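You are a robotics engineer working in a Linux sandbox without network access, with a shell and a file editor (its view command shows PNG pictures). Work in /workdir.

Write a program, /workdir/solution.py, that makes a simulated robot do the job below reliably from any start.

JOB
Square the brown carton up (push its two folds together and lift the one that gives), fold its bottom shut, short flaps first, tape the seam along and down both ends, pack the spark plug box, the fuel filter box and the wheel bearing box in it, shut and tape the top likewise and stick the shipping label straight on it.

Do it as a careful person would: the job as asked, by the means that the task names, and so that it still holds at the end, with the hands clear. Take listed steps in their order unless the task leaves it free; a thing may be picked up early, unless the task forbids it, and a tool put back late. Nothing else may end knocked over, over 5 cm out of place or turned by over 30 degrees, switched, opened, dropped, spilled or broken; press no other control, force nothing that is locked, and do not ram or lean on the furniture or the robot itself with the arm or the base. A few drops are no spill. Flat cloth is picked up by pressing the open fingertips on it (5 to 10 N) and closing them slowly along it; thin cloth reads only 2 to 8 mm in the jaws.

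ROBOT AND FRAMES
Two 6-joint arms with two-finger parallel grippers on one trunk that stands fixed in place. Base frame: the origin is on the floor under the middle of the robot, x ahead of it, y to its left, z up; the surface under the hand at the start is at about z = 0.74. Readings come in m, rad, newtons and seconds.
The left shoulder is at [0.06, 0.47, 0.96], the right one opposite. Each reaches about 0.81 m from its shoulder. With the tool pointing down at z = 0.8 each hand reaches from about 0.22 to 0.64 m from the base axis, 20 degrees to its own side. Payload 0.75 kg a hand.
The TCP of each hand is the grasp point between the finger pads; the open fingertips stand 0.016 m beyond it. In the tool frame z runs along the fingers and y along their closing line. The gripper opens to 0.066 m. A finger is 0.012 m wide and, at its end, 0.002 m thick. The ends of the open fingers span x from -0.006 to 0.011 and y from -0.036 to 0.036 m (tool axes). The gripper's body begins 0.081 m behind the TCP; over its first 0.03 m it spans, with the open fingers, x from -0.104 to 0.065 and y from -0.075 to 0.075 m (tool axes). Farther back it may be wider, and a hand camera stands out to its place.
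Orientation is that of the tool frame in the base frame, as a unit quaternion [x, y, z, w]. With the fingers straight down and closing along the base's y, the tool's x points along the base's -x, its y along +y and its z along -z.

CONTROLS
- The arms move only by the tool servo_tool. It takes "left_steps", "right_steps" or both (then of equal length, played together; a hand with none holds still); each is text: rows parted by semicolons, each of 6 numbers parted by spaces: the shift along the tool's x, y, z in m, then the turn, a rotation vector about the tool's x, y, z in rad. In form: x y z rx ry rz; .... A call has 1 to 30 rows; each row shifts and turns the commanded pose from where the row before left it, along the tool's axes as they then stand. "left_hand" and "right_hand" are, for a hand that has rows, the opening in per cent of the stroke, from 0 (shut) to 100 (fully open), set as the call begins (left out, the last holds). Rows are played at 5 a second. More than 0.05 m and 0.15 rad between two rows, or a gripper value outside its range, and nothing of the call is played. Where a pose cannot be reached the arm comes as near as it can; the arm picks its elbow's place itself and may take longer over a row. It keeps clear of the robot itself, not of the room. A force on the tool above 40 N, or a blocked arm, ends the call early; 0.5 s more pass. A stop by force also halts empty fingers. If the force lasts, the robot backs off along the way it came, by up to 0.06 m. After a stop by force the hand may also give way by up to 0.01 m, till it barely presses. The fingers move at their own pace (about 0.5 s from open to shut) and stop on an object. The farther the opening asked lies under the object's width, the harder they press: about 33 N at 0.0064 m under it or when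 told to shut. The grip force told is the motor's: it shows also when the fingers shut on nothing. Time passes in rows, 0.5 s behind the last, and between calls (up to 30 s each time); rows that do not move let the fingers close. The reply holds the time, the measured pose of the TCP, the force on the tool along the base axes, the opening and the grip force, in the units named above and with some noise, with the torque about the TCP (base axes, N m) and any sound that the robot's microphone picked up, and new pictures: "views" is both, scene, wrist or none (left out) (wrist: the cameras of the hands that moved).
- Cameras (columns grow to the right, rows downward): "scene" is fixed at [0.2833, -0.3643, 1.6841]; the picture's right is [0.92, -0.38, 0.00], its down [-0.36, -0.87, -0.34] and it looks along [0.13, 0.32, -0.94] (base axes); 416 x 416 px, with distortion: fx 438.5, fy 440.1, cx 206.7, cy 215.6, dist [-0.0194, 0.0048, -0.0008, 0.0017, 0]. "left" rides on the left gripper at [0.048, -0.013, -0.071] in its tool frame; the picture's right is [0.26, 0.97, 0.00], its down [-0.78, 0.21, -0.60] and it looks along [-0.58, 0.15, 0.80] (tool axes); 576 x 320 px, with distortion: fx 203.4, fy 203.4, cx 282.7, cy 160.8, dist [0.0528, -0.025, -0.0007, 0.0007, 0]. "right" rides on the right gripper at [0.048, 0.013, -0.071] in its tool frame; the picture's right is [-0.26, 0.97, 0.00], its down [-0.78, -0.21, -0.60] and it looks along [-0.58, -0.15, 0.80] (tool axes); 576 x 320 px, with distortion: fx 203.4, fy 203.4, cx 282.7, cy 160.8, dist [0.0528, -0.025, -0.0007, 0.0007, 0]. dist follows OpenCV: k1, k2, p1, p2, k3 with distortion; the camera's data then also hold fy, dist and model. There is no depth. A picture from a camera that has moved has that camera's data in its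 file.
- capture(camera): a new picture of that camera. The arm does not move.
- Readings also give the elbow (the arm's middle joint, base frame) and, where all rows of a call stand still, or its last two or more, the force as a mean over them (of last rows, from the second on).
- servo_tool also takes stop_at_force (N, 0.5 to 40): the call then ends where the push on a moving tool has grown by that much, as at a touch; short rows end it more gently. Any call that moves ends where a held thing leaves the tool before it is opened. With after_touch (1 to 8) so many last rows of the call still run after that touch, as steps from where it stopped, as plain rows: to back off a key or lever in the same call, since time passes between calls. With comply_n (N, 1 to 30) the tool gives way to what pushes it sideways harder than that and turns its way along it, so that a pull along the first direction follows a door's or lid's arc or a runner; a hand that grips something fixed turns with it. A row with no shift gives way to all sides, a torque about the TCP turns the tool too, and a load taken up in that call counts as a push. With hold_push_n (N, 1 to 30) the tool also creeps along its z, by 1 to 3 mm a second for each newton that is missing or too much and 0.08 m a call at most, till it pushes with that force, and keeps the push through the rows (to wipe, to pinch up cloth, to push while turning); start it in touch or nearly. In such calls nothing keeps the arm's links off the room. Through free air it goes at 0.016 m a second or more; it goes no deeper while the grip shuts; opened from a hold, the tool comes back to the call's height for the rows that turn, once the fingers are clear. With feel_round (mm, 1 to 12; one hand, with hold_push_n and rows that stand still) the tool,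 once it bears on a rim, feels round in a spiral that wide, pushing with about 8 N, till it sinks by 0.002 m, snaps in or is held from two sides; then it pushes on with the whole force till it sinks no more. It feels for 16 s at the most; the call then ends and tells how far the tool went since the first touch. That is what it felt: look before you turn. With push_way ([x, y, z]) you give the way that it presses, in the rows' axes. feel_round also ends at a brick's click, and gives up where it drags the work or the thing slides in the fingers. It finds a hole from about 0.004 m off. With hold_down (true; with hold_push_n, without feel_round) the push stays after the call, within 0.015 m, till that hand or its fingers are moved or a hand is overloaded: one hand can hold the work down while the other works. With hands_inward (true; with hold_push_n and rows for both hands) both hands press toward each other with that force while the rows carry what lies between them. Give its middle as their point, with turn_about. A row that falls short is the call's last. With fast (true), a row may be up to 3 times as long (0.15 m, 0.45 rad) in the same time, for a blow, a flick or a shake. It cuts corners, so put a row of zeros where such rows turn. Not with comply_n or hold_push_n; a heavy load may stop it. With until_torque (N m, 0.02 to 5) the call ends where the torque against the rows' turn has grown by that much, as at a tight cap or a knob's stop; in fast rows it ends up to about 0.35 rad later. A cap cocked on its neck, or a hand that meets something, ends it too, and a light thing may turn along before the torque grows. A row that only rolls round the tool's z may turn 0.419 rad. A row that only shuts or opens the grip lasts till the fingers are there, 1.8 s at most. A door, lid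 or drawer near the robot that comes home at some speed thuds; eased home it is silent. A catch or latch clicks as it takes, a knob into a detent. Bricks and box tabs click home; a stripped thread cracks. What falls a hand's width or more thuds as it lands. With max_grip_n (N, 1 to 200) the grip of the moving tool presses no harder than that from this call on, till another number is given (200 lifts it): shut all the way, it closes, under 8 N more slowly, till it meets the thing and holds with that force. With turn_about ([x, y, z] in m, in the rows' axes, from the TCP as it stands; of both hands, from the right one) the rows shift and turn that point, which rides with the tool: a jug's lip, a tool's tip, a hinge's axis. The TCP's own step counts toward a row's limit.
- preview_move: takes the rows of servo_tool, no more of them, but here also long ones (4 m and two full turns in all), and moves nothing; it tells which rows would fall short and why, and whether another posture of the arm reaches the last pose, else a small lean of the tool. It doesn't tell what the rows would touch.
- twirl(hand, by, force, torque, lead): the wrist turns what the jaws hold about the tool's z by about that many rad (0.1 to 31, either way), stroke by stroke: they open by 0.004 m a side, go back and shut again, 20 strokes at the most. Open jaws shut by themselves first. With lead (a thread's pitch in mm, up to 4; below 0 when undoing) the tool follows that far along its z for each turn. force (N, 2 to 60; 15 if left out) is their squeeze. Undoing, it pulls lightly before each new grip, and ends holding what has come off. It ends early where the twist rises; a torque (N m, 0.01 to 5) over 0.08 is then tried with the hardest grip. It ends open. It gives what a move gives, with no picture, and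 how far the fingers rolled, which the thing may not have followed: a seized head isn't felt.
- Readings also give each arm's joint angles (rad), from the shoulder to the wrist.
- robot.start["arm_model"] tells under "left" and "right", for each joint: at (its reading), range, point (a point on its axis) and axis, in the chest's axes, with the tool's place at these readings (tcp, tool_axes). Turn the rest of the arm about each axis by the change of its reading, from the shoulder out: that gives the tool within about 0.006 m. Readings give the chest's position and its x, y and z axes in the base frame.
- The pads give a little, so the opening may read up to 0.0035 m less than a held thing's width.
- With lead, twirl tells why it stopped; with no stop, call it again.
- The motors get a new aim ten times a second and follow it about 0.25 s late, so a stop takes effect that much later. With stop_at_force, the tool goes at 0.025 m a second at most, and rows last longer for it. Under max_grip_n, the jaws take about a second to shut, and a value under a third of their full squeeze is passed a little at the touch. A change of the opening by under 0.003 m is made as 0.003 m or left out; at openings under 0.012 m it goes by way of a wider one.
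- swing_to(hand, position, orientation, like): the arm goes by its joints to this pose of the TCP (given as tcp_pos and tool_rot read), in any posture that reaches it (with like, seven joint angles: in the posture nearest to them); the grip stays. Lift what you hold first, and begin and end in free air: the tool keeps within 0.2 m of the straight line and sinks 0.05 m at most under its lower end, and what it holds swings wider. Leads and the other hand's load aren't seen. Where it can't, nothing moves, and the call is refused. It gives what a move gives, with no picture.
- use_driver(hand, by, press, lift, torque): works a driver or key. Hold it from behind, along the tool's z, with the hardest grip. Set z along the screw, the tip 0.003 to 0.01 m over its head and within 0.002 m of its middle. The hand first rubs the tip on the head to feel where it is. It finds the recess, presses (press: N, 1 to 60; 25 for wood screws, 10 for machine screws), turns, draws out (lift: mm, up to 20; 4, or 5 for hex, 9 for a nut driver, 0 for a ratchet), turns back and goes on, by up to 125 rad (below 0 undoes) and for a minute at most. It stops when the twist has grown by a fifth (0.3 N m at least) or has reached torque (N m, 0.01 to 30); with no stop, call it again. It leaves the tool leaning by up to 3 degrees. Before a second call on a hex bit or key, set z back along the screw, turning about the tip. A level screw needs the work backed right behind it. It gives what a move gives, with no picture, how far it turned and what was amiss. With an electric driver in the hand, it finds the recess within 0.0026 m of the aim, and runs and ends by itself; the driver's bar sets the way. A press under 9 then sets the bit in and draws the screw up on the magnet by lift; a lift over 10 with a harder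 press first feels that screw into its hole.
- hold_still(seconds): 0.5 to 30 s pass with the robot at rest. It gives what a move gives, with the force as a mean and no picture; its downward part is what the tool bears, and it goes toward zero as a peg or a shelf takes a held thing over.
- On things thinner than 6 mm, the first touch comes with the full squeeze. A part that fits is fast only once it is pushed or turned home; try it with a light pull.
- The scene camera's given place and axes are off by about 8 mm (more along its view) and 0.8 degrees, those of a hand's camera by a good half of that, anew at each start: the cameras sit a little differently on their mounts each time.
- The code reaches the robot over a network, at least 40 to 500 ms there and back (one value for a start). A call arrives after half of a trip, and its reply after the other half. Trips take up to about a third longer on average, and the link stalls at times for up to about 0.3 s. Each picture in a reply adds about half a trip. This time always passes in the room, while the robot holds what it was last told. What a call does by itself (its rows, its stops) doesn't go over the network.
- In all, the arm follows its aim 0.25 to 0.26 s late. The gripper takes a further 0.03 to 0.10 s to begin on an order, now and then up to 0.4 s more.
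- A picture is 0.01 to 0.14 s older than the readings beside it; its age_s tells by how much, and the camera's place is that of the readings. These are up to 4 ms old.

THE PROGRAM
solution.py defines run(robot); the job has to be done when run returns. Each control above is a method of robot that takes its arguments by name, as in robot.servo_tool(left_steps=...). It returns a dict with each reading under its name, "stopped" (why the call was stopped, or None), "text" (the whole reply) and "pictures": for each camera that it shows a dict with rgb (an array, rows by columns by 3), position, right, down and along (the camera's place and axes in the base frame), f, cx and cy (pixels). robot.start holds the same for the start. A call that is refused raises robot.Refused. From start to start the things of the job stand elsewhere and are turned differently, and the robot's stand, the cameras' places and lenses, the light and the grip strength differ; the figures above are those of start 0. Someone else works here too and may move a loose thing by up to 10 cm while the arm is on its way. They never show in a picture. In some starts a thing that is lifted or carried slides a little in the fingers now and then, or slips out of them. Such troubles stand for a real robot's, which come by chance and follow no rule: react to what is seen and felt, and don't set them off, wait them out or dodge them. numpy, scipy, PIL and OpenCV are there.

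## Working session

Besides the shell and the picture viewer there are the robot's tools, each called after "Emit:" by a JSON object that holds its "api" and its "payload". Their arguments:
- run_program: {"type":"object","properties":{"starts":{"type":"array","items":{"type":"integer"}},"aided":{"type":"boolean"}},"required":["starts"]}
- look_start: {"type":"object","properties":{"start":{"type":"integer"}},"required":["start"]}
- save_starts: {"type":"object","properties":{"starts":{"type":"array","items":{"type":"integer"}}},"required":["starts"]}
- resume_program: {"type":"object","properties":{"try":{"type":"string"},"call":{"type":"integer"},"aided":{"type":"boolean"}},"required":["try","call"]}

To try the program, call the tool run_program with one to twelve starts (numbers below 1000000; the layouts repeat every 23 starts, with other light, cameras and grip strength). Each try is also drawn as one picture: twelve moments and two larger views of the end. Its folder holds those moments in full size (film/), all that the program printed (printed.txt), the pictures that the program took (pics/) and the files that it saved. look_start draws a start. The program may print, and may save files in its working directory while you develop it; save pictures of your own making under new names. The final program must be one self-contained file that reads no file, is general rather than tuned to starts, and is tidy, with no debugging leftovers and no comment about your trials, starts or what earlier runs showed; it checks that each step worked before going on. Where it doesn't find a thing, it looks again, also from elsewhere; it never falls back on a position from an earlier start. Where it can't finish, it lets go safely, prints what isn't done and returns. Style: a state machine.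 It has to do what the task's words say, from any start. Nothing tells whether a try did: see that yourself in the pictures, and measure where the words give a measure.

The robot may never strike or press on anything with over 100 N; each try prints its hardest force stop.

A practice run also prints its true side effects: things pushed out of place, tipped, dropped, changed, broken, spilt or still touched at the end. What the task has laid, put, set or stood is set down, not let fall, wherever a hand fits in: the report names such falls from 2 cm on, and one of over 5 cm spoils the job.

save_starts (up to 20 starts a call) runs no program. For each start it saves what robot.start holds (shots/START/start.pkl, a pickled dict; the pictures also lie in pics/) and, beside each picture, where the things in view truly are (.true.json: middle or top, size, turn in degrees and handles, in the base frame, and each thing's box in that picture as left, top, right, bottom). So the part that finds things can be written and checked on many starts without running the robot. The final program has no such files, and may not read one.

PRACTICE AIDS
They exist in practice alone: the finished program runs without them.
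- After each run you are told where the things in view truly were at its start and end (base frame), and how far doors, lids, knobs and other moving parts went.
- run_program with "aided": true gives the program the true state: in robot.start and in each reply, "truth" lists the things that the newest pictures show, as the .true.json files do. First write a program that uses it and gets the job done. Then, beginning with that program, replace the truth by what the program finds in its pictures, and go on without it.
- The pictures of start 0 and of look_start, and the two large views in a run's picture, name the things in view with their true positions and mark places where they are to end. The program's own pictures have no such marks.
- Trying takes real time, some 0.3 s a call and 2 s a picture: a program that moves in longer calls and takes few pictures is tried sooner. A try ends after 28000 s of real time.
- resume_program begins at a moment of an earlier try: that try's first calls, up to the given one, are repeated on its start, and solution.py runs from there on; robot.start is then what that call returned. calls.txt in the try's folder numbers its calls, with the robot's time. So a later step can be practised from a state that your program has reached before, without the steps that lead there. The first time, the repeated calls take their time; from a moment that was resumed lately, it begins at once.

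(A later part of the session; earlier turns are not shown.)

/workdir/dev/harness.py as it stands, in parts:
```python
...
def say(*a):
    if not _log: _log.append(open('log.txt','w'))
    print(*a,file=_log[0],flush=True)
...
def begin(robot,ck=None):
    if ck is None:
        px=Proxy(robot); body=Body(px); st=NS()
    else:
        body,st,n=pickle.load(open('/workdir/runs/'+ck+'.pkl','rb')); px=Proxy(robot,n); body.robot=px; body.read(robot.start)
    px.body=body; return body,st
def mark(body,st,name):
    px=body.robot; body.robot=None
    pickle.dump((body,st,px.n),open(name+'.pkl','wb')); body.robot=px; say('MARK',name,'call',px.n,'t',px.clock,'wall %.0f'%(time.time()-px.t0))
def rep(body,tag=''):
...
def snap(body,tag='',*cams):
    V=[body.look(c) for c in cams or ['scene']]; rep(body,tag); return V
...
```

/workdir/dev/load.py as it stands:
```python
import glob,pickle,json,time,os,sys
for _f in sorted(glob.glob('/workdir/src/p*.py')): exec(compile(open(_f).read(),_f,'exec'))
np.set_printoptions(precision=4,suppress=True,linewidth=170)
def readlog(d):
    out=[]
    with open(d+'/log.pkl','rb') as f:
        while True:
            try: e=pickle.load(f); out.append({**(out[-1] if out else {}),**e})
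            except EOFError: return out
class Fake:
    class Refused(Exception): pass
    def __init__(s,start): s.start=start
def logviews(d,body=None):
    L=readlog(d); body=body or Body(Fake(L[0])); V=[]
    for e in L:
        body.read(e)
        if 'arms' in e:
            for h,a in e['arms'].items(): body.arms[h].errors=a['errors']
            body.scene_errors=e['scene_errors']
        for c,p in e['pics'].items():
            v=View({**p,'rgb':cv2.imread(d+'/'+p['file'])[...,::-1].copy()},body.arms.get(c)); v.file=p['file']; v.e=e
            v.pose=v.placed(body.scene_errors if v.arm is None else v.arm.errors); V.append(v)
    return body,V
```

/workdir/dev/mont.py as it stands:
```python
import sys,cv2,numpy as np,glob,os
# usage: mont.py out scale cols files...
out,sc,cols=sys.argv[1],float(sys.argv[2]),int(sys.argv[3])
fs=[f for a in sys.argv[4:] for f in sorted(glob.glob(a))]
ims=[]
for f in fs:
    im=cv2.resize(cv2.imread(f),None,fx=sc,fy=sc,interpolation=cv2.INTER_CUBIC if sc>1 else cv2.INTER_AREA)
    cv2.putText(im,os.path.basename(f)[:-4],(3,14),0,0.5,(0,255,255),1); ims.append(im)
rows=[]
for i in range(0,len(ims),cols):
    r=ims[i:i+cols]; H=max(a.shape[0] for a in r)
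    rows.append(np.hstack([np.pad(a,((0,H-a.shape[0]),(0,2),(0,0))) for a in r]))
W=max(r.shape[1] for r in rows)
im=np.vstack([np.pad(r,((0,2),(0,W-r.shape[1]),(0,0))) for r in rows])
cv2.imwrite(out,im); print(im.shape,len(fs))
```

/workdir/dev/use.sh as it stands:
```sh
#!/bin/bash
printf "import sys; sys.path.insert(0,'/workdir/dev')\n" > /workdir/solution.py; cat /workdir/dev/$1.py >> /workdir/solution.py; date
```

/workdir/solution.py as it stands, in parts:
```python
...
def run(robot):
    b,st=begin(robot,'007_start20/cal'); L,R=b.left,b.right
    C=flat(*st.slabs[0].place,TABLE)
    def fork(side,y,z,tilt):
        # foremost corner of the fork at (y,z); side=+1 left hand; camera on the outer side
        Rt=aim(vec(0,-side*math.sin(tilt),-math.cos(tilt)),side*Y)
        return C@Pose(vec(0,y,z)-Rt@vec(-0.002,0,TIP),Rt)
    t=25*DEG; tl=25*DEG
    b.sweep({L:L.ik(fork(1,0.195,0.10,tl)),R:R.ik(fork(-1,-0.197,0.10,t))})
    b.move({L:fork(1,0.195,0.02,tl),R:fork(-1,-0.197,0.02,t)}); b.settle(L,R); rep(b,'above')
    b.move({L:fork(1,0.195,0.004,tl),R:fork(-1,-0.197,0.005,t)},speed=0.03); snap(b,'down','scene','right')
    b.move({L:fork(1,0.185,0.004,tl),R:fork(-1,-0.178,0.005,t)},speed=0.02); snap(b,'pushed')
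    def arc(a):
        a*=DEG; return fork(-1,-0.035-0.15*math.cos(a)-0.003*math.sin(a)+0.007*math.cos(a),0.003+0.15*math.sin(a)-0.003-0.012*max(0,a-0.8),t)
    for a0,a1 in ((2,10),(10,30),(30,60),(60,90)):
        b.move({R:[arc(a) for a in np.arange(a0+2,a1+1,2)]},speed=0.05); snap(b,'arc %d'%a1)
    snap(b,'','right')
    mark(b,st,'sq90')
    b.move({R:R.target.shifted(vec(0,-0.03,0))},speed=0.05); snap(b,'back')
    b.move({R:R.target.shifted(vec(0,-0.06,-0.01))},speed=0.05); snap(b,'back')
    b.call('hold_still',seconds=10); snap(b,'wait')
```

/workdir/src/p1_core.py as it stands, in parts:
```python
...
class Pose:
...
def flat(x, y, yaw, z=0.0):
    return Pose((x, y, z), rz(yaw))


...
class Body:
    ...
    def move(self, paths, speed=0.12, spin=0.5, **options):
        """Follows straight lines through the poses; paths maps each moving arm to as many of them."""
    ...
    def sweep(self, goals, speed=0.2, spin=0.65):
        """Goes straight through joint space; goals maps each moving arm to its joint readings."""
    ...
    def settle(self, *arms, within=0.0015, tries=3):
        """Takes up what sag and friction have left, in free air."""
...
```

Emit:
{"api": "resume_program", "payload": {"try": "007_start20", "call": 45, "aided": true}}

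```text
start 20: the program ran to its end; ended at 93 s after 14 calls; force stops 1, the hardest at 40 N; side effects: pk carton right is still touched; pk carton left is still touched; picture: runs/008_start20/film.png
truly, at the start (base frame, m): brown carton middle [0.465, 0.105, 0.742], turned -90.0 degrees; spark plug box middle [0.355, -0.325, 0.759], turned -90.0 degrees; brown carton inside top [0.42, 0.105, 0.818], turned -90.0 degrees; fuel filter box middle [0.43, -0.35, 0.763], turned -90.0 degrees; wheel bearing box middle [0.435, -0.24, 0.758], turned -90.0 degrees; shipping label middle [0.56, -0.315, 0.821], turned -90.0 degrees; spares board middle [0.48, -0.295, 0.743], turned -90.0 degrees; label feeder middle [0.586, -0.315, 0.783], turned -90.0 degrees; brown carton left bottom flap middle [0.38, 0.14, 0.748], turned to 0.0 degrees (shut 90.0, open 0.0); brown carton front bottom flap middle [0.376, 0.105, 0.742], turned to 0.0 degrees (shut 90.0, open 0.0); brown carton left wall middle [0.465, 0.14, 0.748], turned to 2.0 degrees (shut 90.0, open 0.0); brown carton back bottom flap middle [0.376, -0.045, 0.751], turned to 0.0 degrees (shut 90.0, open 0.0); brown carton back wall middle [0.465, -0.045, 0.751], turned to 178.0 degrees (shut 90.0, open 0.0); brown carton right bottom flap middle [0.38, -0.08, 0.744], turned to -0.0 degrees (shut 90.0, open 0.0); brown carton left top flap middle [0.55, 0.14, 0.748], turned to 0.0 degrees (shut 90.0, open 0.0); brown carton front top flap middle [0.554, 0.105, 0.742], turned to 0.0 degrees (shut 90.0, open 0.0)
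truly, at the end (base frame, m): spark plug box middle [0.355, -0.325, 0.759], turned -90.0 degrees; brown carton inside top [0.435, 0.149, 0.853], turned -87.0 degrees; fuel filter box middle [0.43, -0.35, 0.763], turned -90.0 degrees; wheel bearing box middle [0.435, -0.24, 0.758], turned -90.0 degrees; shipping label middle [0.56, -0.315, 0.821], turned -90.0 degrees; brown carton left wall middle [0.479, 0.16, 0.775], turned to 2.0 degrees (shut 90.0, open 0.0); brown carton right wall middle [0.491, -0.048, 0.847], turned to 2.0 degrees (shut 90.0, open 0.0); tape gun board middle [0.48, 0.34, 0.743], turned -90.0 degrees; red tape gun middle [0.479, 0.34, 0.775], turned 0.0 degrees; brown carton left bottom flap middle [0.395, 0.156, 0.775], turned to 0.0 degrees (shut 90.0, open 0.0); brown carton left top flap middle [0.564, 0.165, 0.775], turned to 0.0 degrees (shut 90.0, open 0.0); brown carton right bottom flap middle [0.406, -0.052, 0.847], turned to -0.0 degrees (shut 90.0, open 0.0); brown carton right top flap middle [0.575, -0.043, 0.847], turned to -0.0 degrees (shut 90.0, open 0.0); brown carton back wall middle [0.489, -0.012, 0.841], turned to 178.0 degrees (shut 90.0, open 0.0); brown carton front bottom flap middle [0.393, 0.12, 0.781], turned to 0.0 degrees (shut 90.0, open 0.0); brown carton front top flap middle [0.57, 0.13, 0.781], turned to 0.0 degrees (shut 90.0, open 0.0)
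truly, parts that move: brown carton left bottom flap turns from 90 (shut) to 0 (open) degrees: 0 at the start, 0 to 0 on the way, 0 at the end; brown carton front bottom flap turns from 90 (shut) to 0 (open) degrees: 0 at the start, 0 to 0 on the way, 0 at the end; brown carton left wall turns from 90 (shut) to 0 (open) degrees: 2 at the start, 2 to 2 on the way, 2 at the end; brown carton back bottom flap turns from 90 (shut) to 0 (open) degrees: 0 at the start, 0 to 0 on the way, 0 at the end; brown carton back wall turns from 90 (shut) to 0 (open) degrees: 178 at the start, 178 to 178 on the way, 178 at the end; brown carton right bottom flap turns from 90 (shut) to 0 (open) degrees: -0 at the start, -0 to -0 on the way, -0 at the end; brown carton left top flap turns from 90 (shut) to 0 (open) degrees: 0 at the start, 0 to 0 on the way, 0 at the end; brown carton front top flap turns from 90 (shut) to 0 (open) degrees: 0 at the start, 0 to 0 on the way, 0 at the end
```

```bash
cd /workdir; cat runs/008_start20/log.txt | cut -c1-220 | grep -v '^  '; python3 dev/mont.py v/a.png 0.9 4 'runs/008_start20/p*png'
```

```text
47 above l e[-1, 0, 0] F[4, 0, 4] w66 r e[-1, 0, -1] F[2, 1, 4] w66 |  Bb:0 Bw:178 Fb:0 Lb:0 Lt:0 Lw:2 Rb:-0 C[0.465, 0.105, 0.742] y-90 t0
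50 down l e[-3, 1, -2] F[-7, 3, 6] w66 r e[-2, 0, 0] F[-6, -5, 7] w66 |  Bw:178 Fb:0 Lb:0 Lt:0 Lw:2 Rb:-0 Rt:-0 Rw:2
52 pushed l e[2, 2, 0] F[-8, 5, 4] w66 r e[2, -3, 0] F[-9, -7, 5] w66 |  Bt:0 Bw:178 Lb:0 Lt:0 Lw:2 Rb:-0 Rt:-0 Rw:2
54 arc 10 l e[2, 2, -1] F[-7, 6, 5] w66 r e[2, -4, -2] F[0, -4, -7] w66 |  Bt:0 Bw:178 Lb:0 Lt:0 Lw:2 Rb:-0 Rt:-0 Rw:2
56 arc 30 l e[3, 4, -2] F[-7, 7, 4] w66 r e[5, -9, -2] F[-1, -8, -6] w66 |  Bw:178 Fb:0 Ft:0 Lb:0 Lt:0 Lw:2 Rb:-0 Rt:-0 Rw:2
58 arc 60 l e[8, 12, -2] F[-2, 13, 12] w66 r e[26, -39, 0] F[-12, -37, 8] w66 |  Bw:178 Fb:0 Ft:0 Lb:0 Lt:0 Lw:2 Rb:-0 Rt:-0 Rw:2
.py", line 48, in run
load.Trouble: the move was stopped: stopped in row 4 (right hand): the force on the tool passed its limit at 40 N (the readings are from after the stop); the commanded pose is now the measured one

(752, 1648, 3) 6
```

View /workdir/v/a.png

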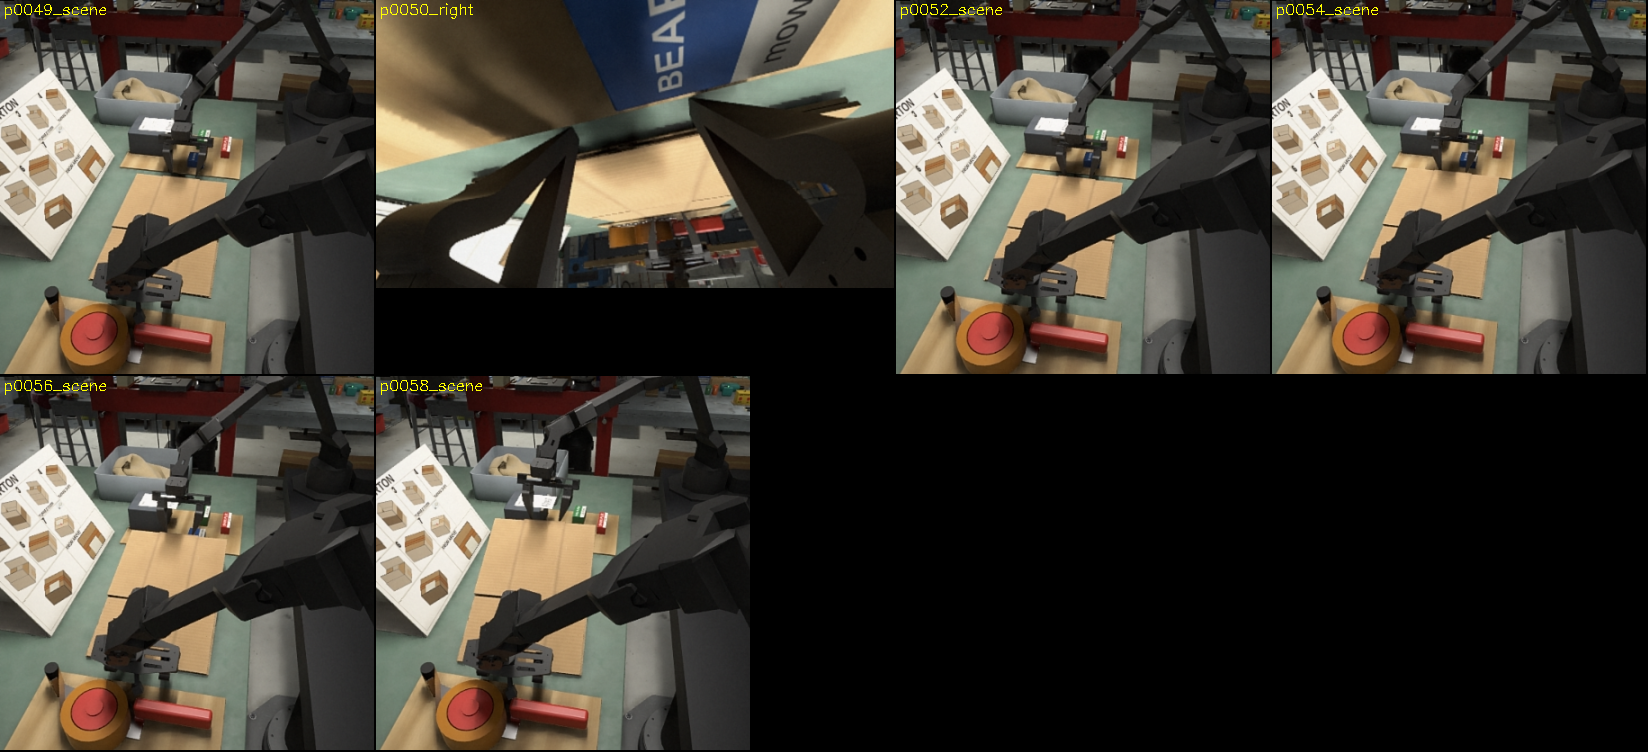

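```bash
cd /workdir/dev; python3 - <<'E'
from load import *
for e in readlog('../runs/008_start20'):
    print(e['n'],e['call'],[(t['name'][13:],t['now']) for t in e['truth'] if 'wall' in t['name']], e['text'][-230:] if e['stopped'] else '')
E
cat > e3.py <<'E'
from harness import *
@guarded
def run(robot):
    b,st=begin(robot,'007_start20/cal'); L,R=b.left,b.right
    C=flat(*st.slabs[0].place,TABLE)
    def fork(side,y,z,tilt):
        Rt=aim(vec(0,-side*math.sin(tilt),-math.cos(tilt)),side*Y)
        return C@Pose(vec(0,y,z)-Rt@vec(-0.002,0,TIP),Rt)
    t=25*DEG; tl=25*DEG
    b.sweep({L:L.ik(fork(1,0.195,0.10,tl)),R:R.ik(fork(-1,-0.197,0.10,t))})
    b.move({L:fork(1,0.195,0.02,tl),R:fork(-1,-0.197,0.02,t)}); b.settle(L,R); rep(b,'above')
    b.move({L:fork(1,0.195,0.004,tl),R:fork(-1,-0.197,0.005,t)},speed=0.03); snap(b,'down')
    mark(b,st,'down')
    for d in (0.005,0.01,0.015,0.02,0.024,0.028,0.032,0.036):
        b.move({L:fork(1,0.187-d,0.004,tl),R:fork(-1,-0.186+d,0.005,t)},speed=0.02); rep(b,'pushed %.3f'%d); say([t['now'] for t in b.robot.fresh.values() if 'wall' in t['name']])
    snap(b,'end')
E
./use.sh e3
```

```text
45 start [] 
46 servo_tool [('left wall', 2.0), ('back wall', 178.0)] 
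47 servo_tool [('left wall', 2.0), ('back wall', 178.0)] 
48 servo_tool [('left wall', 2.0), ('back wall', 178.0)] 
49 capture [('left wall', 2.0), ('back wall', 178.0)] 
50 capture [('left wall', 2.0), ('right wall', 2.0), ('back wall', 178.0)] 
51 servo_tool [('right wall', 2.0), ('left wall', 2.0), ('back wall', 178.0)] 
52 capture [('right wall', 2.0), ('left wall', 2.0), ('back wall', 178.0)] 
53 servo_tool [('left wall', 2.0), ('right wall', 2.0), ('back wall', 178.0)] 
54 capture [('left wall', 2.0), ('right wall', 2.0), ('back wall', 178.0)] 
55 servo_tool [('left wall', 2.0), ('right wall', 2.0), ('back wall', 178.0)] 
56 capture [('left wall', 2.0), ('right wall', 2.0), ('back wall', 178.0)] 
57 servo_tool [('left wall', 2.0), ('right wall', 2.0), ('back wall', 178.0)] 
58 capture [('left wall', 2.0), ('right wall', 2.0), ('back wall', 178.0)] 
59 servo_tool [('left wall', 2.0), ('right wall', 2.0), ('back wall', 178.0)] .0001], [-0.0002, -0.0001, 1.0]]
stops so far: 1, the hardest at 40 N
stopped in row 4 (right hand): the force on the tool passed its limit at 40 N (the readings are from after the stop); the commanded pose is now the measured one
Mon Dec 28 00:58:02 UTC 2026
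```

Emit:
{"api": "resume_program", "payload": {"try": "007_start20", "call": 45, "aided": true}}

```text
start 20: the program ran to its end; ended at 88 s after 11 calls; force stops 1, the hardest at 40 N; side effects: pk carton is still touched; pk carton right is still touched; pk carton left is still touched; picture: runs/009_start20/film.png
truly, at the start (base frame, m): brown carton middle [0.465, 0.105, 0.742], turned -90.0 degrees; spark plug box middle [0.355, -0.325, 0.759], turned -90.0 degrees; brown carton inside top [0.42, 0.105, 0.818], turned -90.0 degrees; fuel filter box middle [0.43, -0.35, 0.763], turned -90.0 degrees; wheel bearing box middle [0.435, -0.24, 0.758], turned -90.0 degrees; shipping label middle [0.56, -0.315, 0.821], turned -90.0 degrees; spares board middle [0.48, -0.295, 0.743], turned -90.0 degrees; label feeder middle [0.586, -0.315, 0.783], turned -90.0 degrees; brown carton left bottom flap middle [0.38, 0.14, 0.748], turned to 0.0 degrees (shut 90.0, open 0.0); brown carton front bottom flap middle [0.376, 0.105, 0.742], turned to 0.0 degrees (shut 90.0, open 0.0); brown carton left wall middle [0.465, 0.14, 0.748], turned to 2.0 degrees (shut 90.0, open 0.0); brown carton back bottom flap middle [0.376, -0.045, 0.751], turned to 0.0 degrees (shut 90.0, open 0.0); brown carton back wall middle [0.465, -0.045, 0.751], turned to 178.0 degrees (shut 90.0, open 0.0); brown carton right bottom flap middle [0.38, -0.08, 0.744], turned to -0.0 degrees (shut 90.0, open 0.0); brown carton left top flap middle [0.55, 0.14, 0.748], turned to 0.0 degrees (shut 90.0, open 0.0); brown carton front top flap middle [0.554, 0.105, 0.742], turned to 0.0 degrees (shut 90.0, open 0.0)
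truly, at the end (base frame, m): brown carton middle [0.475, 0.105, 0.743], turned -90.0 degrees; spark plug box middle [0.355, -0.325, 0.759], turned -90.0 degrees; brown carton inside top [0.43, 0.105, 0.82], turned -90.0 degrees; fuel filter box middle [0.43, -0.35, 0.763], turned -90.0 degrees; wheel bearing box middle [0.435, -0.24, 0.758], turned -90.0 degrees; shipping label middle [0.56, -0.315, 0.821], turned -90.0 degrees; brown carton left wall middle [0.475, 0.14, 0.75], turned to 2.0 degrees (shut 90.0, open 0.0); brown carton right wall middle [0.475, -0.08, 0.746], turned to 2.0 degrees (shut 90.0, open 0.0); tape gun board middle [0.48, 0.34, 0.743], turned -90.0 degrees; brown carton back wall middle [0.475, -0.045, 0.753], turned to 178.0 degrees (shut 90.0, open 0.0); brown carton left bottom flap middle [0.39, 0.14, 0.749], turned to 0.0 degrees (shut 90.0, open 0.0); brown carton right bottom flap middle [0.39, -0.08, 0.745], turned to 0.1 degrees (shut 90.0, open 0.0); brown carton right top flap middle [0.56, -0.08, 0.747], turned to -0.0 degrees (shut 90.0, open 0.0); brown carton left top flap middle [0.56, 0.14, 0.751], turned to 0.0 degrees (shut 90.0, open 0.0); red tape gun middle [0.479, 0.34, 0.775], turned 0.0 degrees; spares board middle [0.48, -0.295, 0.743], turned -90.0 degrees
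truly, parts that move: brown carton left bottom flap turns from 90 (shut) to 0 (open) degrees: 0 at the start, 0 to 0 on the way, 0 at the end; brown carton front bottom flap turns from 90 (shut) to 0 (open) degrees: 0 at the start, 0 to 0 on the way, 0 at the end; brown carton left wall turns from 90 (shut) to 0 (open) degrees: 2 at the start, 2 to 2 on the way, 2 at the end; brown carton back bottom flap turns from 90 (shut) to 0 (open) degrees: 0 at the start, 0 to 0 on the way, 0 at the end; brown carton back wall turns from 90 (shut) to 0 (open) degrees: 178 at the start, 178 to 178 on the way, 178 at the end; brown carton right bottom flap turns from 90 (shut) to 0 (open) degrees: -0 at the start, -0 to 0.1 on the way, 0.1 at the end; brown carton left top flap turns from 90 (shut) to 0 (open) degrees: 0 at the start, 0 to 0 on the way, 0 at the end; brown carton front top flap turns from 90 (shut) to 0 (open) degrees: 0 at the start, 0 to 0 on the way, 0 at the end
```

```bash
cd /workdir && ls && cat runs/009_start20/log.txt | head -80 && cat dev/e3.py
```

```text
dev
kin0.py
pics
runs
shots
solution.py
src
start0
tab.py
v
47 above l e[-1, 0, 0] F[4, 0, 4] w66 r e[-1, 0, -1] F[2, 1, 4] w66 |  Bw:178 Lb:0 Lt:0 Lw:2 Rb:-0 Rt:-0 Rw:2 C[0.465, 0.105, 0.742] y-90 t0
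49 down l e[-3, 1, -2] F[-7, 3, 6] w66 r e[-2, 0, 0] F[-6, -5, 7] w66 |  Bw:178 Lb:0 Lt:0 Lw:2 Rb:-0 Rt:-0 Rw:2 C[0.465, 0.105, 0.742] y-90 t0
MARK down call 49 t 79.6 wall 6
50 pushed 0.005 l e[1, 3, -1] F[-9, 8, 4] w66 r e[1, -2, -1] F[-9, -7, 4] w66 |  Bw:178 Lb:0 Lt:0 Lw:2 Rb:-0 Rt:-0 Rw:2 C[0.465, 0.104, 0.742] y-90 t0
[2.0, 2.0, 178.0]
51 pushed 0.010 l e[3, 7, -1] F[-7, 9, 8] w66 r e[4, -7, -1] F[-11, -12, 4] w66 |  Bw:178 Lb:0 Lt:0 Lw:2 Rb:-0 Rt:-0 Rw:2 C[0.468, 0.105, 0.743] y-90 t0
[2.0, 2.0, 178.0]
52 pushed 0.015 l e[6, 12, -1] F[-13, 16, 8] w66 r e[6, -11, 0] F[-12, -17, 8] w66 |  Bw:178 Lb:0 Lt:0 Lw:2 Rb:-0 Rt:-0 Rw:2 C[0.47, 0.105, 0.743] y-90 t1
[2.0, 2.0, 178.0]
53 pushed 0.020 l e[8, 16, -1] F[-11, 19, 8] w66 r e[7, -16, 0] F[-12, -21, 9] w66 |  Bw:178 Lb:0 Lt:0 Lw:2 Rb:-0 Rt:-0 Rw:2 C[0.473, 0.105, 0.744] y-90 t1
[2.0, 2.0, 178.0]
54 pushed 0.024 l e[8, 21, -1] F[-16, 24, 14] w66 r e[8, -20, -1] F[-15, -26, 12] w66 |  Bw:178 Lb:0 Lt:0 Lw:2 Rb:-0 Rt:-0 Rw:2 C[0.473, 0.105, 0.743] y-90 t1
[2.0, 2.0, 178.0]
55 pushed 0.028 l e[9, 24, -1] F[-16, 29, 15] w66 r e[10, -24, 0] F[-17, -30, 14] w66 |  Bw:178 Lb:0 Lt:0 Lw:2 Rb:-0 Rt:-0 Rw:2 C[0.474, 0.105, 0.743] y-90 t1
[2.0, 2.0, 178.0]
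  #56 stops so far: 1, the hardest at 40 N
  #56 stopped in row 1 (right hand): the force on the tool passed its limit at 40 N (the readings are from after the stop); the commanded pose is now the measured one
 b.move({L:fork(1,0.187-d,0.004,tl),R:fork(-1,-0.186+d,0.005,t)},speed=0.02); rep(b,'pushed %.3f'%d); say([t['now'] for t in b.robot.fresh.values() if 'wall' in t['name']])
    ~~~~~~^^^^^^^^^^^^^^^^^^^^^^^^^^^^^^^^^^^^^^^^^^^^^^^^^^^^^^^^^^^^^^^^^^^^^
  File "/workdir/src/p1_core.py", line 360, in move
    self.play(joints, **options)
    ~~~~~~~~~^^^^^^^^^^^^^^^^^^^
  File "/workdir/src/p1_core.py", line 342, in play
    self.check(self.call("servo_tool", views="none", **texts, **options), joints)
    ~~~~~~~~~~^^^^^^^^^^^^^^^^^^^^^^^^^^^^^^^^^^^^^^^^^^^^^^^^^^^^^^^^^^^^^^^^^^^
  File "/workdir/src/p1_core.py", line 324, in check
    raise Trouble(f"the move was stopped: {reply['stopped']}")
load.Trouble: the move was stopped: stopped in row 1 (right hand): the force on the tool passed its limit at 40 N (the readings are from after the stop); the commanded pose is now the measured one

from harness import *
@guarded
def run(robot):
    b,st=begin(robot,'007_start20/cal'); L,R=b.left,b.right
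    C=flat(*st.slabs[0].place,TABLE)
    def fork(side,y,z,tilt):
        Rt=aim(vec(0,-side*math.sin(tilt),-math.cos(tilt)),side*Y)
        return C@Pose(vec(0,y,z)-Rt@vec(-0.002,0,TIP),Rt)
    t=25*DEG; tl=25*DEG
    b.sweep({L:L.ik(fork(1,0.195,0.10,tl)),R:R.ik(fork(-1,-0.197,0.10,t))})
    b.move({L:fork(1,0.195,0.02,tl),R:fork(-1,-0.197,0.02,t)}); b.settle(L,R); rep(b,'above')
    b.move({L:fork(1,0.195,0.004,tl),R:fork(-1,-0.197,0.005,t)},speed=0.03); snap(b,'down')
    mark(b,st,'down')
    for d in (0.005,0.01,0.015,0.02,0.024,0.028,0.032,0.036):
        b.move({L:fork(1,0.187-d,0.004,tl),R:fork(-1,-0.186+d,0.005,t)},speed=0.02); rep(b,'pushed %.3f'%d); say([t['now'] for t in b.robot.fresh.values() if 'wall' in t['name']])
    snap(b,'end')
```

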